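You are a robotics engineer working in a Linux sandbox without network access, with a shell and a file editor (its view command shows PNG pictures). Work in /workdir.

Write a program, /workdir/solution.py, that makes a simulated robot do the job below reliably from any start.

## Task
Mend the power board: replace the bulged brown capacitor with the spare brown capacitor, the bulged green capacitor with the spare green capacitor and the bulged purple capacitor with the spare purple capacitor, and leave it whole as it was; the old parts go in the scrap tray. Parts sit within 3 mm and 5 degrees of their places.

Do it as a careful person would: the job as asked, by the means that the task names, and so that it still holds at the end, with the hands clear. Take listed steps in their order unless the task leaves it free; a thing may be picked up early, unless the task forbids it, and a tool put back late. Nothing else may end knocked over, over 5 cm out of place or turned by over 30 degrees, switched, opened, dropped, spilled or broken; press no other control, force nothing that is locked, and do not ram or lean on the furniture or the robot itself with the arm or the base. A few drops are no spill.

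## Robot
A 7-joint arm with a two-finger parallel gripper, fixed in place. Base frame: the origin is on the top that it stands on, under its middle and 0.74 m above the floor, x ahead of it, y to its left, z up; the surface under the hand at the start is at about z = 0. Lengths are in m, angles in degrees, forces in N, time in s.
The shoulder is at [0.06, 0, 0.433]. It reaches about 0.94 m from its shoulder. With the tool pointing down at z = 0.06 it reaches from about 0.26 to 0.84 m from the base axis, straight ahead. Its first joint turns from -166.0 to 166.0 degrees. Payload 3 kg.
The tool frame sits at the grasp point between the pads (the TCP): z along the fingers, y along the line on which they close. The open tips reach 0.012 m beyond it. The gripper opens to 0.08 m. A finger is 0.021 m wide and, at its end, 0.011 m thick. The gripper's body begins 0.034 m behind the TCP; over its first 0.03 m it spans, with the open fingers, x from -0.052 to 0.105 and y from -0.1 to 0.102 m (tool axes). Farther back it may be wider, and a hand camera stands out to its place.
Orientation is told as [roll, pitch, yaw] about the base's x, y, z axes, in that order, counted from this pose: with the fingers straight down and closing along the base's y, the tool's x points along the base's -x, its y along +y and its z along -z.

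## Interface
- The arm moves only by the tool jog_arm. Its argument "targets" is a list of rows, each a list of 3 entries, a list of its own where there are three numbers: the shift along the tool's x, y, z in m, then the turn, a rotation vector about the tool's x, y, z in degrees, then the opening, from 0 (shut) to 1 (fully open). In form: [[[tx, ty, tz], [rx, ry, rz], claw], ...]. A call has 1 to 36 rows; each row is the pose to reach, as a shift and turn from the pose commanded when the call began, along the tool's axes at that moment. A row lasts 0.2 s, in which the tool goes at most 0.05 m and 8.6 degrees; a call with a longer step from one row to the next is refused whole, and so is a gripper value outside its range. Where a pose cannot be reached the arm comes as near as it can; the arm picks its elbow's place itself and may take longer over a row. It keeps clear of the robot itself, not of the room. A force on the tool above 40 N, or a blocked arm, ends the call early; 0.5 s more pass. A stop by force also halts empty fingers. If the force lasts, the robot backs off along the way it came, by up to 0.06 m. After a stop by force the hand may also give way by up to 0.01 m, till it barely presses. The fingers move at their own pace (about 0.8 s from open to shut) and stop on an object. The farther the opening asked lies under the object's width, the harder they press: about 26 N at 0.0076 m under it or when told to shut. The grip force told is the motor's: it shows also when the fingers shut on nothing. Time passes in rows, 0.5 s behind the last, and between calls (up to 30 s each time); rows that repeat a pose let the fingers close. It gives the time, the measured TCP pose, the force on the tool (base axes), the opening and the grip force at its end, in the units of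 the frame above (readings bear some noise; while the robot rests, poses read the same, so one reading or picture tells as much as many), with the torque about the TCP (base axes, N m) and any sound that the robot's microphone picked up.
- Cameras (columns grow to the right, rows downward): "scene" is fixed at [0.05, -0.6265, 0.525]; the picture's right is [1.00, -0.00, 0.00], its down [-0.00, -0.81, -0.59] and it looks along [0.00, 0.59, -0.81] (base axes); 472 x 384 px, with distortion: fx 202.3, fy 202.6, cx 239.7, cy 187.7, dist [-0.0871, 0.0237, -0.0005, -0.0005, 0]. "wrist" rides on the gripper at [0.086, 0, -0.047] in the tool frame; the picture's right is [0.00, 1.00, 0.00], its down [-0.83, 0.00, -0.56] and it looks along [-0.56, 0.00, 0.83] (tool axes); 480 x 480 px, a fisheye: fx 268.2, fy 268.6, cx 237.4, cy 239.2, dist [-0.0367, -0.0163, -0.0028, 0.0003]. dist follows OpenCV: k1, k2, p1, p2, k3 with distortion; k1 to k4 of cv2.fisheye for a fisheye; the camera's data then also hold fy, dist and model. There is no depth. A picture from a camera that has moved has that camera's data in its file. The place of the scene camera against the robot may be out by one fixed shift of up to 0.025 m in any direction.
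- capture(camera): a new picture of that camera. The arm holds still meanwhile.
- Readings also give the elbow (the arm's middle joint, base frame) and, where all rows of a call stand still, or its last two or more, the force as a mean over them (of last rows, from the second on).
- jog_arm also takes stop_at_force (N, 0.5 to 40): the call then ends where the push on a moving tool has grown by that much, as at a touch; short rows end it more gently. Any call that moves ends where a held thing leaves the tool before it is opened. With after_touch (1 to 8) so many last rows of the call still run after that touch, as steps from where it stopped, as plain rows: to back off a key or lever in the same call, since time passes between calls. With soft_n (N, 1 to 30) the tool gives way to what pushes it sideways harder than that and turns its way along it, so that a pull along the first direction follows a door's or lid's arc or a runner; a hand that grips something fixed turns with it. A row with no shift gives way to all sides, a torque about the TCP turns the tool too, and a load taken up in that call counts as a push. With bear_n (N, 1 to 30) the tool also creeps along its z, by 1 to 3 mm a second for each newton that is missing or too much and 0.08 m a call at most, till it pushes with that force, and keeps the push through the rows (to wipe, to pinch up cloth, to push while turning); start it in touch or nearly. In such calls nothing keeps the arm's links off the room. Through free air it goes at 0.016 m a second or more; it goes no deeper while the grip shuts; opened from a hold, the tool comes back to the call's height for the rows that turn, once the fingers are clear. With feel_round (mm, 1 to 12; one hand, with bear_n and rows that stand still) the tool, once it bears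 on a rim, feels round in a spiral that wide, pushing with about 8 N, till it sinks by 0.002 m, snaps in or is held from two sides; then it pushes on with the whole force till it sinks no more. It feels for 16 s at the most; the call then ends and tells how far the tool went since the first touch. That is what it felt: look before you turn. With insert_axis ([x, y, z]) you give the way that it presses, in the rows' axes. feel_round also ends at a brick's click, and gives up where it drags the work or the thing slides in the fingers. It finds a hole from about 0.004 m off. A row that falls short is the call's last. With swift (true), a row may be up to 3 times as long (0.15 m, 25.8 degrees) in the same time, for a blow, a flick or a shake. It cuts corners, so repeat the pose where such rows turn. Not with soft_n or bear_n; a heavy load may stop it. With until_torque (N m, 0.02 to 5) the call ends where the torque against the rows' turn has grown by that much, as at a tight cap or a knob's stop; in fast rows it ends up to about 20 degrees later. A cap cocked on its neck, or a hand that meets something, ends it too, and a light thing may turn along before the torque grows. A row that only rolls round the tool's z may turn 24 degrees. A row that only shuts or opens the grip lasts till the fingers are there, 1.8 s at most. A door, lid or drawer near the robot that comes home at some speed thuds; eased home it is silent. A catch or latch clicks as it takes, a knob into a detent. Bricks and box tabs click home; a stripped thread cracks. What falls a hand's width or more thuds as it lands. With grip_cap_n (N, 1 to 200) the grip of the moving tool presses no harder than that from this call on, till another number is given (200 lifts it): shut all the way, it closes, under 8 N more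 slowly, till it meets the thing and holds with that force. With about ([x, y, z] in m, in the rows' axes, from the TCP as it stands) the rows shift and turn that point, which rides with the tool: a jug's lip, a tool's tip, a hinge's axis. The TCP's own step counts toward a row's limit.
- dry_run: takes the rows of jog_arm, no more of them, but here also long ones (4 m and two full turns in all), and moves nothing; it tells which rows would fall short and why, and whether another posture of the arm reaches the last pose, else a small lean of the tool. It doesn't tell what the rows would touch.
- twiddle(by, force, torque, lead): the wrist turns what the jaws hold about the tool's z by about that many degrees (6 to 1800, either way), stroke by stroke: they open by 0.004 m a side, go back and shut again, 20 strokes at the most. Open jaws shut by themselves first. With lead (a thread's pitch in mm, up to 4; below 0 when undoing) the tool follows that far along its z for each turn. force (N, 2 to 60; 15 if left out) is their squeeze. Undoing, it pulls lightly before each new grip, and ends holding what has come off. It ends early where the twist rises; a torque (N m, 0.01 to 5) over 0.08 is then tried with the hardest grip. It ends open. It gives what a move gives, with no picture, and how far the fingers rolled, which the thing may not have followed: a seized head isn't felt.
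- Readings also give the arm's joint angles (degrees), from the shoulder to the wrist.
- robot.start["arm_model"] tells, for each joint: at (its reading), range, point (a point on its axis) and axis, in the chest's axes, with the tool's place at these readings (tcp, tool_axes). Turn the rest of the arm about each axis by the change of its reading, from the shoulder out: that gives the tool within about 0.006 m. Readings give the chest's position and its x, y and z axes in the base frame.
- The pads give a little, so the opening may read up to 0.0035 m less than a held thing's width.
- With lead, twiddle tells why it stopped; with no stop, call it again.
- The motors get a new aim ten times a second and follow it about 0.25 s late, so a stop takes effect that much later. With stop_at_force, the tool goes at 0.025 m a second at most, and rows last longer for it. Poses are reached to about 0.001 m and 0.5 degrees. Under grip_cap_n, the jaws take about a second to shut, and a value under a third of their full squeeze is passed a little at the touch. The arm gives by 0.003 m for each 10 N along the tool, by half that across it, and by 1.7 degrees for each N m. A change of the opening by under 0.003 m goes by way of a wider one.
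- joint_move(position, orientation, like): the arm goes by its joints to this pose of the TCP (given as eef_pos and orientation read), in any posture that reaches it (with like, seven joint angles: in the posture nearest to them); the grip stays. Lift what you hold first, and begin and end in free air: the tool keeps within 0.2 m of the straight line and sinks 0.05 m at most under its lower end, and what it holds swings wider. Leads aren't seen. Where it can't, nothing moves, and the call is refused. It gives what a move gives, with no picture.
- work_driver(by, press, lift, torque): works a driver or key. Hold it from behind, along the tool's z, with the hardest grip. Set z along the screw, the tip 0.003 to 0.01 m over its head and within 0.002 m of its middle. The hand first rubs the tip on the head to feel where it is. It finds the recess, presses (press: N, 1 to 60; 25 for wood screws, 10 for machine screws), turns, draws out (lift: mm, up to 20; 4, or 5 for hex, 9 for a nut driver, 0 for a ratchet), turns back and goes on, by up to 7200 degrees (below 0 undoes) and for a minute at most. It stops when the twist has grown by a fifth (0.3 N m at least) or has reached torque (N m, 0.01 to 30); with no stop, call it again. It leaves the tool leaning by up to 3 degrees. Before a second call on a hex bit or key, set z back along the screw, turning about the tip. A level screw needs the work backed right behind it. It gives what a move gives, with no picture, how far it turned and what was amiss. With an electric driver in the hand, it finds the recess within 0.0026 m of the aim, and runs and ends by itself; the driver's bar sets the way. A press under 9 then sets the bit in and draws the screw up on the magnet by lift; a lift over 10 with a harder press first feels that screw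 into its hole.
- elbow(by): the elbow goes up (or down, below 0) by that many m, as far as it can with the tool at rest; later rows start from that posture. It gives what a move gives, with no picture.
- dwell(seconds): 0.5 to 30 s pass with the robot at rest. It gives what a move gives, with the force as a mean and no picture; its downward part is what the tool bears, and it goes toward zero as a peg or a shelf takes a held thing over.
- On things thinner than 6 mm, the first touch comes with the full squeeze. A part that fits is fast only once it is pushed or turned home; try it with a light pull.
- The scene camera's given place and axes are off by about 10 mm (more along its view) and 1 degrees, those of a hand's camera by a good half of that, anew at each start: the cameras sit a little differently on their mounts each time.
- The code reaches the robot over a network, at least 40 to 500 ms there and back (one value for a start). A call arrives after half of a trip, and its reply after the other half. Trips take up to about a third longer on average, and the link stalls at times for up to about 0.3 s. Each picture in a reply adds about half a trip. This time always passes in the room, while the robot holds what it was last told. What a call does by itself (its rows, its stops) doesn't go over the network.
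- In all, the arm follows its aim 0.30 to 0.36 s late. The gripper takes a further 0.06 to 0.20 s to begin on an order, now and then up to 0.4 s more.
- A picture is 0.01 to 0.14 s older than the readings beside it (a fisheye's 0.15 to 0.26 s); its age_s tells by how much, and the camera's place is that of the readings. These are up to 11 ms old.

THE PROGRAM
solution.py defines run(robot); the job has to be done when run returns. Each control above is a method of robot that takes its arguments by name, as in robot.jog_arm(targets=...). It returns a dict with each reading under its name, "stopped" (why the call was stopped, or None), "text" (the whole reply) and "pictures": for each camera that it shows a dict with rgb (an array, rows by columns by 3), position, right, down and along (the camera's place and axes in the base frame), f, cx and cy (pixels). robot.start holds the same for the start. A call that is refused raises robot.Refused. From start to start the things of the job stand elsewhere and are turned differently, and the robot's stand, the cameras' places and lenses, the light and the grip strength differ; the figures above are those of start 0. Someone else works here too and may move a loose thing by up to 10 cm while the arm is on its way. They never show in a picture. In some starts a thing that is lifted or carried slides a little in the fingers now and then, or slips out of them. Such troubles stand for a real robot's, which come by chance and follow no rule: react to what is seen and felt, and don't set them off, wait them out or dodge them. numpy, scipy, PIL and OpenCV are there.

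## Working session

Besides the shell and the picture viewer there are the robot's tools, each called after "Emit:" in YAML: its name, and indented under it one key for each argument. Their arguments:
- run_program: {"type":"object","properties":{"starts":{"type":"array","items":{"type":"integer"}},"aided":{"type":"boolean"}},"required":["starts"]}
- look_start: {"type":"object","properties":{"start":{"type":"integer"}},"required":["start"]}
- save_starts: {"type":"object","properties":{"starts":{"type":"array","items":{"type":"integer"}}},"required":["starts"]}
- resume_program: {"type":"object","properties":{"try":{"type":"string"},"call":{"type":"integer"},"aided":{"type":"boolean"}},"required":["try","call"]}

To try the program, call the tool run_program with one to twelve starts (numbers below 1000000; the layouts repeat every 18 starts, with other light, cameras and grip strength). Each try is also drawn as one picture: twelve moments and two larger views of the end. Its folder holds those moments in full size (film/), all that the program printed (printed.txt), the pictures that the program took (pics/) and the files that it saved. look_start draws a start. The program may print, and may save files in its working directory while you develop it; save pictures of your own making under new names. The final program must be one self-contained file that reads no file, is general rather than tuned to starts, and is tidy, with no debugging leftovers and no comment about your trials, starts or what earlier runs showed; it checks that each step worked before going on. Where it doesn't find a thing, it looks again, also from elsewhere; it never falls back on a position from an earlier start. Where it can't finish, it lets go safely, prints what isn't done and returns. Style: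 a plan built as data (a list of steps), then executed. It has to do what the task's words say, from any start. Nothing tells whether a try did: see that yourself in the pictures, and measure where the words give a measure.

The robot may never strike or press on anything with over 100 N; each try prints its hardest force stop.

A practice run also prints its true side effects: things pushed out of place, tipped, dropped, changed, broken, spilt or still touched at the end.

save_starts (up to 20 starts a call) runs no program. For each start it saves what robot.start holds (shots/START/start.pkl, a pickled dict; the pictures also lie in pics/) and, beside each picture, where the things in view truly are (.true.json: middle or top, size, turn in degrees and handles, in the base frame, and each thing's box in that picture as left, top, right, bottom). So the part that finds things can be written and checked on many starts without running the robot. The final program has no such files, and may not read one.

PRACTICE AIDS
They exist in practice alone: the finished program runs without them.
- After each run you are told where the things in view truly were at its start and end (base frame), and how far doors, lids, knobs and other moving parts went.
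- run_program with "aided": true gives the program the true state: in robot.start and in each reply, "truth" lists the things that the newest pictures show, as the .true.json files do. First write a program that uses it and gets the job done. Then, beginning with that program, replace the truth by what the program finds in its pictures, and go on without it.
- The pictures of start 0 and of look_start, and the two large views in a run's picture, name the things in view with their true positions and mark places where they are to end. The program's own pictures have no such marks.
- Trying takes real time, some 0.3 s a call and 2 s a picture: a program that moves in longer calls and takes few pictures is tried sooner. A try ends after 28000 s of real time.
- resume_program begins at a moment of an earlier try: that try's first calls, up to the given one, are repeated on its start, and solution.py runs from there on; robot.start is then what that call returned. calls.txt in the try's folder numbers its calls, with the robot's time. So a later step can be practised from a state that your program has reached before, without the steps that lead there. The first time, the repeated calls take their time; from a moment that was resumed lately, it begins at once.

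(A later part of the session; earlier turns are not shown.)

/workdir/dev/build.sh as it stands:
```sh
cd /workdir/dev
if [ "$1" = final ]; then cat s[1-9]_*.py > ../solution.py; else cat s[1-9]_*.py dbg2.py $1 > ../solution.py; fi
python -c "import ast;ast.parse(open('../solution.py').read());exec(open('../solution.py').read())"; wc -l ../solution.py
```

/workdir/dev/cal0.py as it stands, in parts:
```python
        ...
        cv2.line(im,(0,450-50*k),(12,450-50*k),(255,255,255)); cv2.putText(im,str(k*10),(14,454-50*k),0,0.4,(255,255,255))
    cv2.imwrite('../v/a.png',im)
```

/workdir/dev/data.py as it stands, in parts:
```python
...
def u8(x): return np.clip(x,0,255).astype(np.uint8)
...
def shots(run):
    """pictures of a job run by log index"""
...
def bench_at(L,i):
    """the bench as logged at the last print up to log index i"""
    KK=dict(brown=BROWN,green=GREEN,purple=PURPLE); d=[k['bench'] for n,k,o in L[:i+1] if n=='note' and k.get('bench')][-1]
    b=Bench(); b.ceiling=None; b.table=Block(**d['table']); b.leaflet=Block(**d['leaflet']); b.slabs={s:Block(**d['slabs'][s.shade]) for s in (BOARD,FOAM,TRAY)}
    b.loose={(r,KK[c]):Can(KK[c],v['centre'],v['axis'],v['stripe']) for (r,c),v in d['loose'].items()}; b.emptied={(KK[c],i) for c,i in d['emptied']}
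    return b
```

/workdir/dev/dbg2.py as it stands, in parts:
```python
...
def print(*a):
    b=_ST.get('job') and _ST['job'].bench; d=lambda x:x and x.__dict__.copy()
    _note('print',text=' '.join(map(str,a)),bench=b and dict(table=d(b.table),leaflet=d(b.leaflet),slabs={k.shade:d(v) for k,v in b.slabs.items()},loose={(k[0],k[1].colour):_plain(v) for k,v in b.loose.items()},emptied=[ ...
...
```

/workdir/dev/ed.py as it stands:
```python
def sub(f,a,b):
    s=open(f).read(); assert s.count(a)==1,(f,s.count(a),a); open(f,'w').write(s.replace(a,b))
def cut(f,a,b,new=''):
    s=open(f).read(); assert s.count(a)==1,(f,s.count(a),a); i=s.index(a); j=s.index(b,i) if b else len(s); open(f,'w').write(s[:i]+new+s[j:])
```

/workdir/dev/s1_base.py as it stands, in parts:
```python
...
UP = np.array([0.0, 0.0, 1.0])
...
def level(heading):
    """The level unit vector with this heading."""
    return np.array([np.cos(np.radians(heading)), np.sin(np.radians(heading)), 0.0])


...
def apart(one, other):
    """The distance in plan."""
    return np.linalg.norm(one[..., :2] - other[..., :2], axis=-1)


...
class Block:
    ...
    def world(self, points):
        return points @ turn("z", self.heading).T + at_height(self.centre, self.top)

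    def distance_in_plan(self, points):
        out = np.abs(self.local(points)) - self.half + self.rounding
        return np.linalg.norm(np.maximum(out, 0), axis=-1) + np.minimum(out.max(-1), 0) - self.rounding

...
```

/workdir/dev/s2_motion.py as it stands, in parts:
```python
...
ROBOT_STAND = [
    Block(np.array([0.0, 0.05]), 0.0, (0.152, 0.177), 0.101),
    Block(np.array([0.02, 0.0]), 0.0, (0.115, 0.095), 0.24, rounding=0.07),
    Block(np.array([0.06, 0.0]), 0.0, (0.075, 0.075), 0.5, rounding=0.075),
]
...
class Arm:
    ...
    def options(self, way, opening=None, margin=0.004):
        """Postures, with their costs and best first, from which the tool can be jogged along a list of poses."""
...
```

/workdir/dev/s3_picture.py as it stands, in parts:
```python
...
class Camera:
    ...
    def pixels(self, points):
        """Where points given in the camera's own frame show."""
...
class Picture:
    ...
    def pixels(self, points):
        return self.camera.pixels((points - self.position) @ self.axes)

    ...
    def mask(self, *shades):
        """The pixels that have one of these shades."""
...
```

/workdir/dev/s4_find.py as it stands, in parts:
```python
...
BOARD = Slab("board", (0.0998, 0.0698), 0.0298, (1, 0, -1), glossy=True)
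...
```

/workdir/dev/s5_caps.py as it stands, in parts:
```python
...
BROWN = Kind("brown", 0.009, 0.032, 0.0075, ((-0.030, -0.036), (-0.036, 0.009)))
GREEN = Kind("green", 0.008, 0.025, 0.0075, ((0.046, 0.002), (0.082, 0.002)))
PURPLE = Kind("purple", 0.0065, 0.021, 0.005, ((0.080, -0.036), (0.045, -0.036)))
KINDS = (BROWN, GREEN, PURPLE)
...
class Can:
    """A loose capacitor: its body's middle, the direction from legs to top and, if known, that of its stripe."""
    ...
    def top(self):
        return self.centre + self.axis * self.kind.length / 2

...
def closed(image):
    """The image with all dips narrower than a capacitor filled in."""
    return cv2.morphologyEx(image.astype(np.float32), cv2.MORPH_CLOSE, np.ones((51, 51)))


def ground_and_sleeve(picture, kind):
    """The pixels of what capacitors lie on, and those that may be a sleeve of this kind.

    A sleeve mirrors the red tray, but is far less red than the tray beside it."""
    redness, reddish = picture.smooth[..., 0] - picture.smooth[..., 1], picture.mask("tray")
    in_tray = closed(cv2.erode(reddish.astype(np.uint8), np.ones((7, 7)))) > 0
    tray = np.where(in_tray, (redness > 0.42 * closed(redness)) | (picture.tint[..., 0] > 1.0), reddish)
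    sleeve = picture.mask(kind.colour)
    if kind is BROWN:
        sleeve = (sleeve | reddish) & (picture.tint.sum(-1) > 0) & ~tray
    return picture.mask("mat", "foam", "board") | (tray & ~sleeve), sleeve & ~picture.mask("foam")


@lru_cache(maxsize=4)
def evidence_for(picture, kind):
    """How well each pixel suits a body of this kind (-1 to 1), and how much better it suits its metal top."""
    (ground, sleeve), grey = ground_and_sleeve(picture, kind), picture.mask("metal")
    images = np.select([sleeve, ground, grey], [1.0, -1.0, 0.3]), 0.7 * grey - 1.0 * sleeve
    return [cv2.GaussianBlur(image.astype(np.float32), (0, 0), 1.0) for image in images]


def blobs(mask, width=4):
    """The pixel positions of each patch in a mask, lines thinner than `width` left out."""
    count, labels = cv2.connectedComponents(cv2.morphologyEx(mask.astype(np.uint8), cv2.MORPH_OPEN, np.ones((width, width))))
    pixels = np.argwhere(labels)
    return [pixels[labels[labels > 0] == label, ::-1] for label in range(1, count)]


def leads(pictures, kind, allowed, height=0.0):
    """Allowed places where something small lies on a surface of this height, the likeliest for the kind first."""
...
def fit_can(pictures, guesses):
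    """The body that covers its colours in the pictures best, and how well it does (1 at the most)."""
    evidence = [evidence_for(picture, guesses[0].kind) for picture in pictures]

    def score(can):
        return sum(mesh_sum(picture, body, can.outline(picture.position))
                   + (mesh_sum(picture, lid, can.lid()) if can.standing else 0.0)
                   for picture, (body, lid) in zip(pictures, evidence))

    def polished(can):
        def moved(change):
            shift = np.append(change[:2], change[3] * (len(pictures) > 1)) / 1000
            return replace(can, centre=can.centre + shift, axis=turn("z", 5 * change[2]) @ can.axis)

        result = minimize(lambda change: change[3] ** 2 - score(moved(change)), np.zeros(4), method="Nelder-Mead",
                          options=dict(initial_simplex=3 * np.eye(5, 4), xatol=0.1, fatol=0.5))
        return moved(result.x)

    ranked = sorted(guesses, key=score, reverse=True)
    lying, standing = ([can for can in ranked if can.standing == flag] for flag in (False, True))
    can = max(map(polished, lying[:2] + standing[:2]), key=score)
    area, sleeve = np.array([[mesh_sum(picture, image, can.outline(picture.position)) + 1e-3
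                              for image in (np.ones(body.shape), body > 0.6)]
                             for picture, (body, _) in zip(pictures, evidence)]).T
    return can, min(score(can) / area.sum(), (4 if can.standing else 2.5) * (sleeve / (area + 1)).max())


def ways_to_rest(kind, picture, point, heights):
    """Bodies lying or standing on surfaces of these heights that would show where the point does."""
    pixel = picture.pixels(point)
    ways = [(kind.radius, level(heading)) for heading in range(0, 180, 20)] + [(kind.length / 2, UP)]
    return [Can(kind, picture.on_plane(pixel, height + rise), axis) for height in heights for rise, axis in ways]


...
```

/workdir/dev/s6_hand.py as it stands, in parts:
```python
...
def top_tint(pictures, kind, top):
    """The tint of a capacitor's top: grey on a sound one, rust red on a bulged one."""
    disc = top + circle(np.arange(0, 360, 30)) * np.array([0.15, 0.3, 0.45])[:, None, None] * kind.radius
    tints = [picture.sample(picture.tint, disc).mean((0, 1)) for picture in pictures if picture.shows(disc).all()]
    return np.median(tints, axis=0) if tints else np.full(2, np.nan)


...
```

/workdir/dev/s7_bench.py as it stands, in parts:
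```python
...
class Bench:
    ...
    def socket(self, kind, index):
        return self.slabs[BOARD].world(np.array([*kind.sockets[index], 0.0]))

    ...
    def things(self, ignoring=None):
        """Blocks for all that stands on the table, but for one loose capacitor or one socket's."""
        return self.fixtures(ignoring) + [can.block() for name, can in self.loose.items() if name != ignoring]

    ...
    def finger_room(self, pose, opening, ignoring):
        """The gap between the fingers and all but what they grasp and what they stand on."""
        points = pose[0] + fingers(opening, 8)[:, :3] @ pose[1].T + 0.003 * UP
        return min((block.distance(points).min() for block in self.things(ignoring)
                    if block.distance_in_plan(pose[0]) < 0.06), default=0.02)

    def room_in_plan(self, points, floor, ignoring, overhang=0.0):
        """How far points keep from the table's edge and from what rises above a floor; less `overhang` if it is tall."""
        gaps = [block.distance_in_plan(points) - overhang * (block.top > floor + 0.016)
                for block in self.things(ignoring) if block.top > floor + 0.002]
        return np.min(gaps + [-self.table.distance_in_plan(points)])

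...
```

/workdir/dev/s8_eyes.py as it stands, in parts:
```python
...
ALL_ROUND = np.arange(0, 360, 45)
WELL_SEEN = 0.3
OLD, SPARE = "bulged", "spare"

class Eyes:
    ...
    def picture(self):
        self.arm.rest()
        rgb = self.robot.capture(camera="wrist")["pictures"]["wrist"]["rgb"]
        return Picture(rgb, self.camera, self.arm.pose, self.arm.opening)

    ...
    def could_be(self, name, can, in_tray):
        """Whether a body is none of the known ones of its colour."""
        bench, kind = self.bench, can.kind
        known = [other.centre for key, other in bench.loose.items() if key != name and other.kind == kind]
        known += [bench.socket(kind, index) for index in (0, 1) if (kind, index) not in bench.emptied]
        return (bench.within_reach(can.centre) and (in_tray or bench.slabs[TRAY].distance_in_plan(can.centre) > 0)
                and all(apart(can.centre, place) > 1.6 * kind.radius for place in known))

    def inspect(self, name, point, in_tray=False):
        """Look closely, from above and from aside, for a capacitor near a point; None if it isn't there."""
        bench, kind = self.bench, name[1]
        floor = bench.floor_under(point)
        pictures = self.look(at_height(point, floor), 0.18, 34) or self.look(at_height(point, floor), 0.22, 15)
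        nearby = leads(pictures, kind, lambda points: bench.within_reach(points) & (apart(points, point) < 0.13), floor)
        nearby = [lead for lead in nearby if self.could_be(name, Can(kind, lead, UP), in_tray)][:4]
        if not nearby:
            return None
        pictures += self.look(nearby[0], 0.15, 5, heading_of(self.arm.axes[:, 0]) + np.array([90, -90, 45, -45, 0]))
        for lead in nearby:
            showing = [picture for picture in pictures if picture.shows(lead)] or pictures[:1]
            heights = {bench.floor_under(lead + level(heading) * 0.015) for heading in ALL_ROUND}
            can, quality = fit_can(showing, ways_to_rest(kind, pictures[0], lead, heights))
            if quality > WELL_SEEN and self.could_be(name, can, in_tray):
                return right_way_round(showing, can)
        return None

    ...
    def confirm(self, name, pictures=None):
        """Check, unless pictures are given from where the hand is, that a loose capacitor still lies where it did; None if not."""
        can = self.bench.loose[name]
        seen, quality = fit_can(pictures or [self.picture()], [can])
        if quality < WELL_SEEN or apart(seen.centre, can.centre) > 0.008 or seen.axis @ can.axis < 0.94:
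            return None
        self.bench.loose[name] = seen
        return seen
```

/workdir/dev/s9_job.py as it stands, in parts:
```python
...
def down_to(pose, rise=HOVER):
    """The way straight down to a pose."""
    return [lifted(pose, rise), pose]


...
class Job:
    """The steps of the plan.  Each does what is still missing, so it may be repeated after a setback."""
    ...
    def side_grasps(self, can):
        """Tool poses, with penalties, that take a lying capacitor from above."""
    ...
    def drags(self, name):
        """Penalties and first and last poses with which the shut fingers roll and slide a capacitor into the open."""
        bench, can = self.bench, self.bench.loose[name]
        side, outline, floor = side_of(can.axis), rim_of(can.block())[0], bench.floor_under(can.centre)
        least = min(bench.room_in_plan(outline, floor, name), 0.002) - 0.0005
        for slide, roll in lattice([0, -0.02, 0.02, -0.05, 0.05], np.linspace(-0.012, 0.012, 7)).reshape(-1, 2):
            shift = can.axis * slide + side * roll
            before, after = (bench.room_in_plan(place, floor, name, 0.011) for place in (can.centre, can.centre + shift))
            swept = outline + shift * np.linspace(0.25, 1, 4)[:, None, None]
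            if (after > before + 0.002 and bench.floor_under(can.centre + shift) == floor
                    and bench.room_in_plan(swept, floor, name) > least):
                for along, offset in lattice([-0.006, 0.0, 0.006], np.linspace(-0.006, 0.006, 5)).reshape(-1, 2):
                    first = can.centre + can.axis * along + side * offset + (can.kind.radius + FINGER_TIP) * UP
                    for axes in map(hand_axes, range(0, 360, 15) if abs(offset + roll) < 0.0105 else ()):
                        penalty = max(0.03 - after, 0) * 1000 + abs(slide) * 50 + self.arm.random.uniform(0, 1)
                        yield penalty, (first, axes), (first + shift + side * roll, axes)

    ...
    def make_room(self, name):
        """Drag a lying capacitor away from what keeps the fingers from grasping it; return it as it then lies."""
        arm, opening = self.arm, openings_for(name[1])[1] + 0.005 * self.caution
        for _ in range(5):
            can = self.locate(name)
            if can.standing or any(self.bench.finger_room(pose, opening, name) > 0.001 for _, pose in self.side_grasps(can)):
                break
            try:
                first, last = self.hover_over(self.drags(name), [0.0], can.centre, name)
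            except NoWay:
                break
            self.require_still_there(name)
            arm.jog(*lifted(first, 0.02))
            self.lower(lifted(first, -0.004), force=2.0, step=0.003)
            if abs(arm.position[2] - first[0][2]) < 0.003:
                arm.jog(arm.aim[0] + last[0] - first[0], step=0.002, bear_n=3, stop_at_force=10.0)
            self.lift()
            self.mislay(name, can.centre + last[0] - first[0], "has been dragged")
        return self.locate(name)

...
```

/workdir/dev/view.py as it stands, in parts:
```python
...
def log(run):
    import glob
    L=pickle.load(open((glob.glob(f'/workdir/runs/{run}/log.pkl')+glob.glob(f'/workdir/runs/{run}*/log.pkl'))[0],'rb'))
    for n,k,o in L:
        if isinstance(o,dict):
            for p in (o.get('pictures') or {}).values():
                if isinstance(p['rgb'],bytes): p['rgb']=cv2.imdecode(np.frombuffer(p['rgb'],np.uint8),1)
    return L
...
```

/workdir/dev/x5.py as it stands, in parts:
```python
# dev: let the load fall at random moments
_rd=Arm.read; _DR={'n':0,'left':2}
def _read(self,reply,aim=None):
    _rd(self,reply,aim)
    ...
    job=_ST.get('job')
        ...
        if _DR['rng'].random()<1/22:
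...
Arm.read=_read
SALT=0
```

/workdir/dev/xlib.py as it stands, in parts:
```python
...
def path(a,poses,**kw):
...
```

View /workdir/v/a.png

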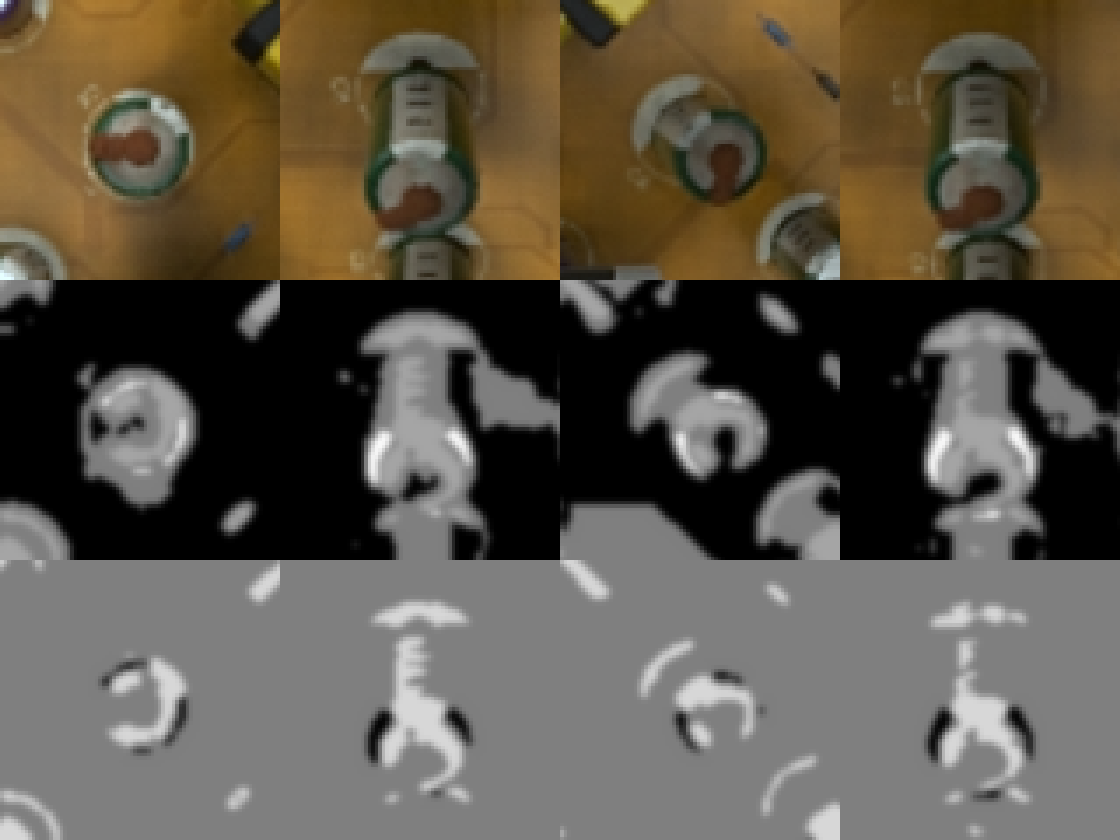

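```bash
cd /workdir/dev; cat > evb.py <<'E'
"""quality of standing fits on the board, true and false"""
from data import *
from multiprocessing import Pool
def one(run):
    G=shots(run); L=G.log; ent=[(i,k['name']) for i,(n,k,o) in enumerate(L) if n=='note' and k['tag']=='enter']
    a=[i for i,n in ent if n=='calibrate_camera'][-1]; b=[i for i,n in ent if n=='find_spare'][0]; bench=bench_at(L,b)
    ids=[i for i in G.ids if a<i<b]; last=G[G.ids[-1]].camera; P=[G[i] for i in ids]
    for p in P: p.camera.offset,p.camera.axes=last.offset,last.axes
    P=[P[0],P[-1]]; out=[]
    for kind in KINDS:
        for k in (0,1):
            c=bench.socket(kind,k)+kind.length/2*UP; can,q=fit_can(P,ways_to_rest(kind,P[0],c,[BOARD.top]))
            out.append((kind.colour,'bulged' if top_tint(P,kind,can.top if can.standing else c+kind.length/2*UP)[0]>0.15 else 'sound',q if can.standing and apart(can.centre,c)<0.003 else -1))
        near=leads(P[:1],kind,lambda q:bench.slabs[BOARD].distance_in_plan(q)<0.0,BOARD.top)
        for lead in [l for l in near if all(apart(l,bench.socket(kind,i))>1.6*kind.radius for i in (0,1))][:4]:
            can,q=fit_can(P,ways_to_rest(kind,P[0],lead,[BOARD.top]))
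            if all(apart(can.centre,bench.socket(kind,i))>1.6*kind.radius for i in (0,1)): out.append((kind.colour,'false',q))
    return out
if __name__=='__main__':
    runs=sorted(os.path.basename(os.path.dirname(f))+'/' for a in ('041','042') for f in glob.glob(f'../runs/{a}_start*/log.pkl'))
    R=sum(Pool(8).map(one,runs),[])
    for c in ('brown','green','purple'):
        for w in ('bulged','sound','false'):
            v=np.sort([q for cc,ww,q in R if (cc,ww)==(c,w)]); print(c,w,len(v),np.percentile(v,[0,10,25,50,75,90,100]).round(2))
E
time python evb.py
```

```text
brown bulged 24 [-1.   -1.   -1.   -1.    0.07  0.23  0.27]
brown sound 24 [-1.   -1.   -0.05  0.01  0.26  0.42  0.5 ]
brown false 94 [-0.73 -0.25 -0.18 -0.11 -0.06 -0.    0.12]
green bulged 15 [-0.    0.02  0.1   0.12  0.15  0.23  0.34]
green sound 33 [-0.12  0.08  0.18  0.24  0.3   0.37  0.56]
green false 96 [-0.89 -0.53 -0.38 -0.05  0.    0.    0.  ]
purple bulged 4 [0.09 0.12 0.16 0.19 0.19 0.19 0.19]
purple sound 44 [-0.04  0.01  0.05  0.15  0.19  0.24  0.34]
purple false 95 [-0.83 -0.48 -0.3   0.    0.    0.    0.  ]
real	0m46.234s
user	1m28.539s
sys	0m2.290s
```

```bash
cd /workdir/dev; cat > t.py <<'E'
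from data import *
rows=[]
for run in ('042_start31/','042_start33/','042_start101/','041_start22/'):
    G=shots(run); L=G.log; ent=[(i,k['name']) for i,(n,k,o) in enumerate(L) if n=='note' and k['tag']=='enter']
    a=[i for i,n in ent if n=='calibrate_camera'][-1]; b=[i for i,n in ent if n=='find_spare'][0]; bench=bench_at(L,b)
    ids=[i for i in G.ids if a<i<b]; last=G[G.ids[-1]].camera; p=G[ids[-1]]; p.camera.offset,p.camera.axes=last.offset,last.axes
    c=p.pixels(bench.slabs[BOARD].world(np.array([0.02,-0.01,0.01]))).astype(int); s=np.s_[max(c[1]-80,0):max(c[1]-80,0)+160,c[0]-150:c[0]+150]
    g=lambda x:np.repeat(u8(x[s]*127+127)[...,None],3,2)
    y=p.smooth[...,0]-p.smooth[...,2]
    rows.append(np.hstack([u8(p.rgb[s]),g(evidence_for(p,BROWN)[0]),g(2*y/np.maximum(closed(y),1)-1)]))
cv2.imwrite('../v/a.png',cv2.resize(np.vstack(rows),None,fx=1.6,fy=1.6)[...,::-1])
E
python t.py
```

```text
(no output)
```

View /workdir/v/a.png

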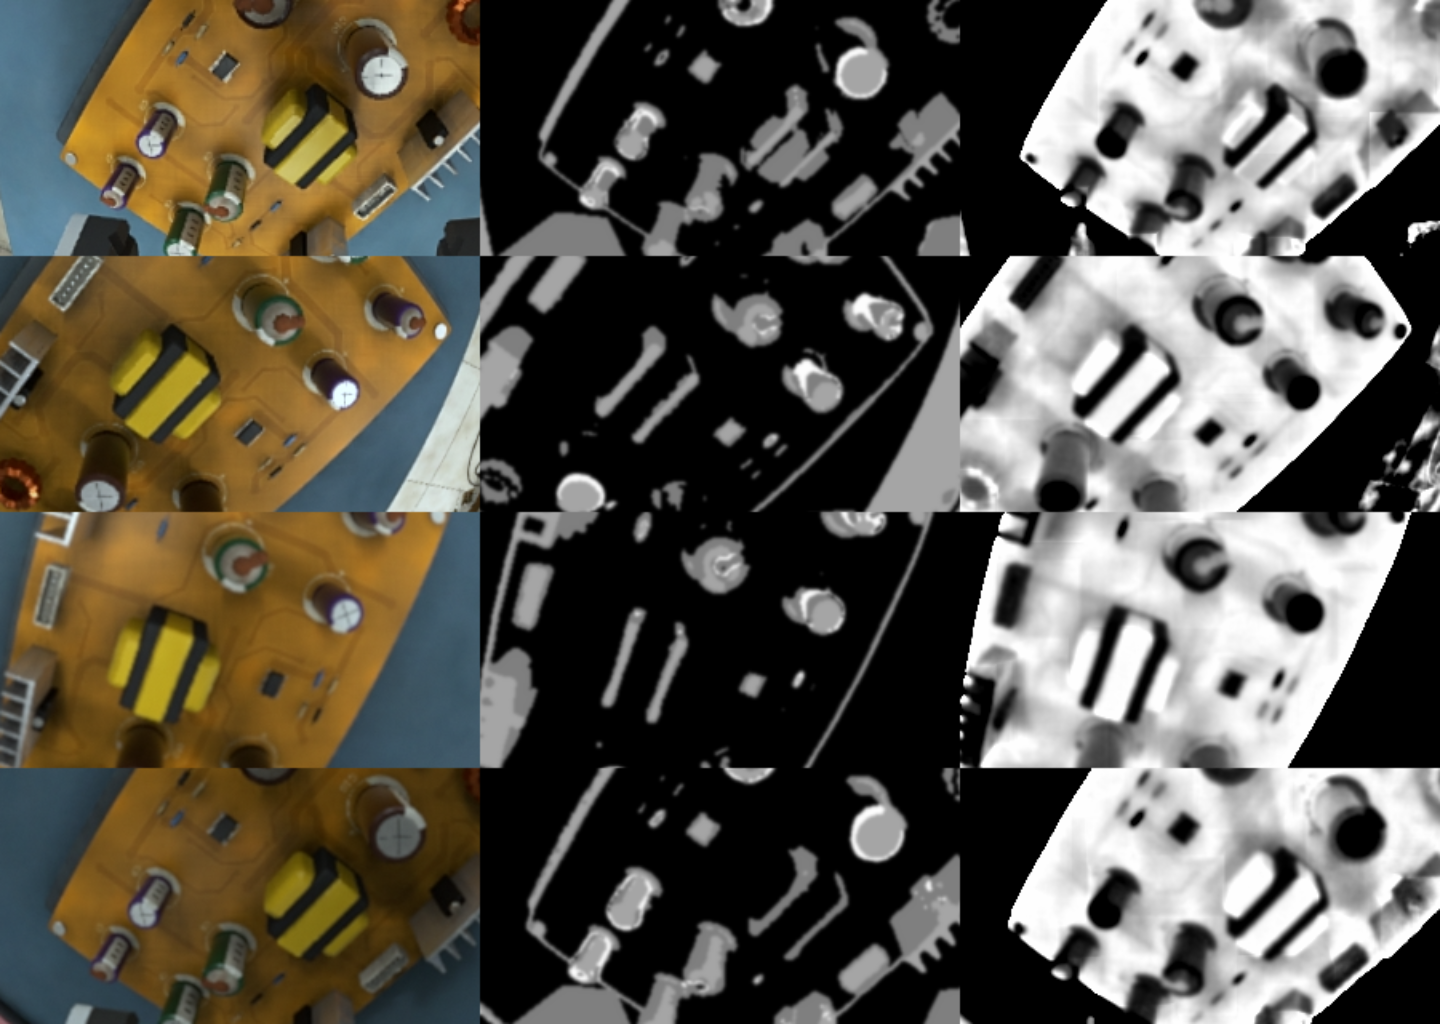

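```bash
cd /workdir/dev; time python evins.py > ../v/ev0.txt; cut -c1-260 ../v/ev0.txt | head -30; python - <<'E'
from ed import *
f='s5_caps.py'
cut(f,'def ground_and_sleeve','def blobs','''def ground_and_sleeve(picture, kind):
    """The pixels of what capacitors lie on, and those that may be a sleeve of this kind.

    A sleeve mirrors the red tray and the yellow board, but is far duller than they are beside it."""
    redness, yellowness = (picture.smooth[..., 0] - picture.smooth[..., other] for other in (1, 2))
    reddish = picture.mask("tray")
    in_tray = closed(cv2.erode(reddish.astype(np.uint8), np.ones((7, 7)))) > 0
    tray = np.where(in_tray, (redness > 0.42 * closed(redness)) | (picture.tint[..., 0] > 1.0), reddish)
    board = picture.mask("board") & (yellowness > 0.55 * closed(yellowness))
    sleeve = picture.mask(kind.colour)
    if kind is BROWN:
        sleeve = (sleeve | reddish) & (picture.tint.sum(-1) > 0) & ~tray
    return picture.mask("mat", "foam") | board | (tray & ~sleeve), sleeve & ~picture.mask("foam")


@lru_cache(maxsize=4)
def evidence_for(picture, kind):
    """How well each pixel suits a body of this kind (-1 to 1), and how much better it suits its metal top."""
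    (ground, sleeve), grey = ground_and_sleeve(picture, kind), picture.mask("metal")
    body = np.select([sleeve, ground, grey, picture.mask("board")], [1.0, -1.0, 0.3, 0.5])
    return [cv2.GaussianBlur(image.astype(np.float32), (0, 0), 1.0) for image in (body, 0.7 * grey - 1.0 * sleeve)]


''')
E
sed -i "s/'bulged' if top_tint(P,kind,can.top if can.standing else c+kind.length\/2\*UP)\[0\]>0.15/'bulged' if k==0/" evb.py
time python evb.py
```

```text
bulged brown 25 true [0.57 0.59 0.61 0.61 0.62 0.63 0.64 0.64] median 0.67 err 2.4 not first 0 false [0.71 0.71 0.61 0.17 0.12 0.08 0.08 0.04]
bulged green 22 true [0.4  0.48 0.5  0.56 0.59 0.6  0.61 0.63] median 0.665 err 1.5 not first 0 false [0. 0. 0. 0. 0. 0. 0. 0.]
bulged purple 26 true [0.57 0.63 0.71 0.71 0.72 0.72 0.73 0.74] median 0.755 err 1.7 not first 0 false [0.81 0.8  0.   0.   0.   0.   0.   0.  ]
spare brown 29 true [0.53 0.59 0.68 0.71 0.72 0.74 0.74 0.77] median 0.81 err 2.5 not first 0 false [0.18 0.12 0.07 0.07 0.06 0.05 0.05 0.  ]
spare green 32 true [0.49 0.53 0.56 0.58 0.64 0.64 0.64 0.64] median 0.765 err 2.4 not first 0 false [0. 0. 0. 0. 0. 0. 0. 0.]
spare purple 41 true [0.4  0.57 0.67 0.71 0.73 0.73 0.76 0.77] median 0.82 err 2.8 not first 1 false [0.75 0.7  0.67 0.   0.   0.   0.   0.  ]
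('032_start4', 127, 'bulged', 'brown', True, [(0.67, 1.8, 2, array([568.,  41.,  11.])), (0.71, 112.1, 2, array([466.,  87.,   7.]))])
('035_start12', 440, 'spare', 'purple', True, [(0.4, 3.5, 2, array([ 451., -310.,    9.])), (0.75, 71.2, 2, array([ 496., -252.,   11.])), (-0.11, 61.0, 2, array([ 511., -289.,   14.])), (0.0, 27.6, 2, array([ 466., -285.,   13.]))])
('040_start13', 154, 'spare', 'purple', True, [(0.82, 2.6, 2, array([458., 368.,   6.])), (0.7, 82.6, 2, array([401., 426.,  10.])), (0.0, 125.6, 2, array([570., 310.,   7.])), (-0.8, 64.6, 2, array([396., 345.,   1.]))])
('040_start16', 155, 'spare', 'purple', True, [(0.67, 152.7, 1, array([546., 178.,  11.])), (0.67, 2.5, 2, array([681., 101.,   7.]))])
('041_start18', 654, 'bulged', 'purple', True, [(0.73, 0.9, 2, array([ 167., -581.,   12.])), (0.81, 128.5, 2, array([  58., -650.,    8.])), (-0.01, 40.7, 2, array([ 188., -547.,   15.])), (-0.62, 132.5, 2, array([ 117., -458.,    7.]))])
('041_start22', 128, 'bulged', 'brown', True, [(0.61, 1.9, 2, array([570.,  42.,  11.])), (0.71, 113.3, 2, array([466.,  86.,   8.])), (0.0, 96.6, 1, array([625., -36.,  29.])), (-0.0, 141.1, 2, array([639., -80.,  16.]))])
('041_start25', 218, 'bulged', 'brown', False, [(0.61, 1000.0, 2, array([701., -47.,   9.])), (-0.46, 1000.0, 2, array([545.,  -4.,   3.]))])
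('041_start30', 284, 'bulged', 'green', True, [(0.4, 1.5, 2, array([ 573., -277.,   12.])), (-0.1, 74.8, 2, array([ 500., -257.,   14.]))])
('041_start30', 406, 'bulged', 'purple', True, [(0.83, 1.9, 2, array([ 529., -310.,   10.])), (0.8, 109.4, 2, array([ 430., -351.,    7.])), (-0.06, 52.4, 2, array([ 504., -264.,   15.])), (0.0, 51.9, 2, array([ 573., -278.,   14.]))])
brown bulged 24 [0.22 0.24 0.28 0.35 0.37 0.39 0.4 ]
brown sound 24 [0.27 0.32 0.4  0.44 0.47 0.53 0.62]
brown false 91 [-0.73 -0.1  -0.06 -0.01  0.02  0.06  0.11]
green bulged 24 [0.05 0.13 0.2  0.25 0.3  0.32 0.37]
green sound 24 [0.13 0.18 0.28 0.34 0.42 0.48 0.62]
green false 96 [-0.71 -0.5  -0.26 -0.02  0.    0.    0.  ]
purple bulged 24 [-1.   -0.7   0.01  0.17  0.21  0.24  0.25]
purple sound 24 [0.03 0.04 0.1  0.15 0.22 0.28 0.33]
purple false 95 [-0.73 -0.46 -0.19  0.    0.    0.    0.  ]
real	0m59.771s
user	1m55.428s
sys	0m1.650s

real	0m43.244s
user	1m22.740s
sys	0m1.937s
```

```bash
cd /workdir/dev; python - <<'E'
from ed import *
sub('s5_caps.py','(4 if can.standing else 2.5)','(10 if can.standing else 2.5)')
sub('s8_eyes.py','''        """Whether a body is none of the known ones of its colour."""''','''        """Whether a body is neither one of the board's nor a known one of its colour."""''')
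sub('s8_eyes.py','''        known += [bench.socket(kind, index) for index in (0, 1) if (kind, index) not in bench.emptied]''',
'''        known += [bench.socket(other, index) for other in KINDS for index in (0, 1) if (other, index) not in bench.emptied]''')
E
python evb.py;  python evins.py > ../v/ev1.txt; cut -c1-260 ../v/ev1.txt | head -6;  wc -l ../v/ev[01].txt
```

```text
brown bulged 24 [0.24 0.25 0.32 0.36 0.37 0.39 0.4 ]
brown sound 24 [0.27 0.41 0.46 0.5  0.54 0.56 0.62]
brown false 91 [-0.73 -0.1  -0.06 -0.01  0.03  0.11  0.23]
green bulged 24 [0.12 0.19 0.24 0.28 0.31 0.32 0.37]
green sound 24 [0.29 0.33 0.38 0.46 0.5  0.55 0.62]
green false 96 [-0.71 -0.5  -0.26 -0.02  0.    0.    0.  ]
purple bulged 24 [-1.   -0.7   0.02  0.24  0.26  0.28  0.29]
purple sound 24 [0.07 0.1  0.24 0.36 0.41 0.43 0.45]
purple false 95 [-0.73 -0.46 -0.19  0.    0.    0.    0.  ]
bulged brown 25 true [0.57 0.59 0.61 0.61 0.62 0.63 0.64 0.64] median 0.67 err 2.4 not first 0 false [0.71 0.71 0.61 0.42 0.12 0.08 0.08 0.04]
bulged green 22 true [0.41 0.48 0.5  0.56 0.6  0.61 0.61 0.63] median 0.67 err 1.4 not first 0 false [0. 0. 0. 0. 0. 0. 0. 0.]
bulged purple 26 true [0.57 0.63 0.71 0.71 0.72 0.72 0.73 0.74] median 0.755 err 1.7 not first 0 false [0.81 0.8  0.   0.   0.   0.   0.   0.  ]
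spare brown 29 true [0.53 0.59 0.68 0.71 0.72 0.74 0.74 0.77] median 0.81 err 2.5 not first 0 false [0.18 0.12 0.07 0.07 0.06 0.05 0.05 0.  ]
spare green 32 true [0.53 0.53 0.56 0.58 0.64 0.64 0.64 0.64] median 0.765 err 2.4 not first 0 false [0. 0. 0. 0. 0. 0. 0. 0.]
spare purple 41 true [0.4  0.57 0.67 0.71 0.73 0.73 0.76 0.77] median 0.82 err 2.8 not first 1 false [0.75 0.7  0.67 0.   0.   0.   0.   0.  ]
  15 ../v/ev0.txt
  16 ../v/ev1.txt
  31 total
```

```bash
cd /workdir/dev; python - <<'E'
from ed import *
sub('s5_caps.py','(10 if can.standing else 2.5)','(4 if can.standing else 2.5)')
f='s8_eyes.py'
sub(f,'WELL_SEEN = 0.3\n','')
sub(f,'''    def inspect(self''','''    def well_seen(self, can, quality):
        """Whether a fit is good enough.  One that stands at an open socket shows little of its own colour."""
        at_socket = any(apart(can.centre, self.bench.socket(*socket)) < 0.004 for socket in self.bench.emptied)
        return quality > (0.02 if at_socket and can.standing else 0.3)

    def inspect(self''')
sub(f,'if quality > WELL_SEEN and self.could_be','if self.well_seen(can, quality) and self.could_be')
sub(f,'if quality < WELL_SEEN or apart','if not self.well_seen(seen, quality) or apart')
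sub(f,'''        """Check, unless pictures are given from where the hand is, that a loose capacitor still lies where it did; None if not."""''',
'''        """A loose capacitor as the pictures, or else a new one, show it; None if it is no longer where it was."""''')
f='s7_bench.py'
sub(f,'''        """How far points keep from the table's edge and from what rises above a floor; less `overhang` if it is tall."""
        gaps = [block.distance_in_plan(points) - overhang * (block.top > floor + 0.016)
                for block in self.things(ignoring) if block.top > floor + 0.002]
''','''        """How far points keep from the table's edge and from what rises above a floor.

        With `for_hand`, the room that fingers and palm take beside tall things is left out."""
        gaps = [block.distance_in_plan(points) - for_hand * (0.1 if block.top > 0.08 else 0.011 * (block.top > floor + 0.016))
                for block in self.things(ignoring) + ROBOT_STAND[:1] if block.top > floor + 0.002]
''')
sub(f,'ignoring, overhang=0.0)','ignoring, for_hand=False)')
f='s9_job.py'
sub(f,'floor, name, 0.011)','floor, name, True)')
sub(f,'''            if can.standing or any(self.bench.finger_room(pose, opening, name) > 0.001 for _, pose in self.side_grasps(can)):
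''','''            if can.standing or any(self.bench.finger_room(pose, opening, name) > 0.001 and arm.options(down_to(pose), opening)
                                   for _, pose in self.side_grasps(can)):
''')
E
cat > t.py <<'E'
from data import *
# false standing fits at empty sockets
KK=dict(brown=BROWN,green=GREEN,purple=PURPLE); out={}
for f in sorted(glob.glob('../runs/042*/log.pkl')):
    G=shots(f.split('/')[2]+'/'); L=G.log
    for i,(n,k,o) in enumerate(L):
        if n=='note' and k['tag']=='enter' and k['name']=='scrap_old':
            kind=KK[k['args'][0]]; p=G[max(j for j in G.ids if j<i)]; b=bench_at(L,i); c=b.socket(kind,0)+(kind.length/2)*UP
            can,q=fit_can([p],[Can(kind,c,UP)]); out.setdefault(kind.colour,[]).append((round(float(q),2),round(float(apart(can.centre,c))*1000)))
print(out)
H=shots('043_start2'); b=bench_at(H.log,303)
class F: start=H.log[0][2]
job=Job(F); job.bench=job.arm.bench=b; name=(SPARE,BROWN); b.loose[name]=Can(BROWN,np.array([.2136,-.186,.009]),level(38))
D=sorted(job.drags(name),key=lambda d:d[0]); print(len(D),[(round(d[0],1),d[2][0]-d[1][0]) for d in D[:400:80]])
E
python t.py
```

```text
{'brown': [(0.72, 125), (0.71, 106), (0.7, 107), (-0.0, 104), (0.64, 104), (0.74, 98), (0.7, 88), (0.72, 105), (0.76, 103), (0.66, 92), (0.0, 124), (0.35, 65)], 'green': [(0.16, 34), (-0.41, 11), (0.58, 66), (-0.76, 4), (-0.74, 5), (0.46, 62), (-0.75, 5), (0.37, 38), (0.29, 35), (0.6, 56), (-0.75, 6), (0.0, 35)], 'purple': [(-0.64, 6), (-0.69, 3), (-0.68, 4), (-0.7, 6), (-0.63, 5), (-0.64, 4), (-0.61, 6), (-0.68, 5), (-0.66, 4), (-0.68, 3), (-0.63, 5), (-0.65, 6)]}
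2880 [(np.float64(17.8), array([ 0.054,  0.012, -0.   ])), (np.float64(18.3), array([ 0.054,  0.012, -0.   ])), (np.float64(21.2), array([ 0.049,  0.018, -0.   ])), (np.float64(21.5), array([ 0.049,  0.018, -0.   ])), (np.float64(21.9), array([ 0.049,  0.018, -0.   ]))]
```

```bash
cd /workdir/dev; sh build.sh x5.py
```

```text
2027 ../solution.py
```

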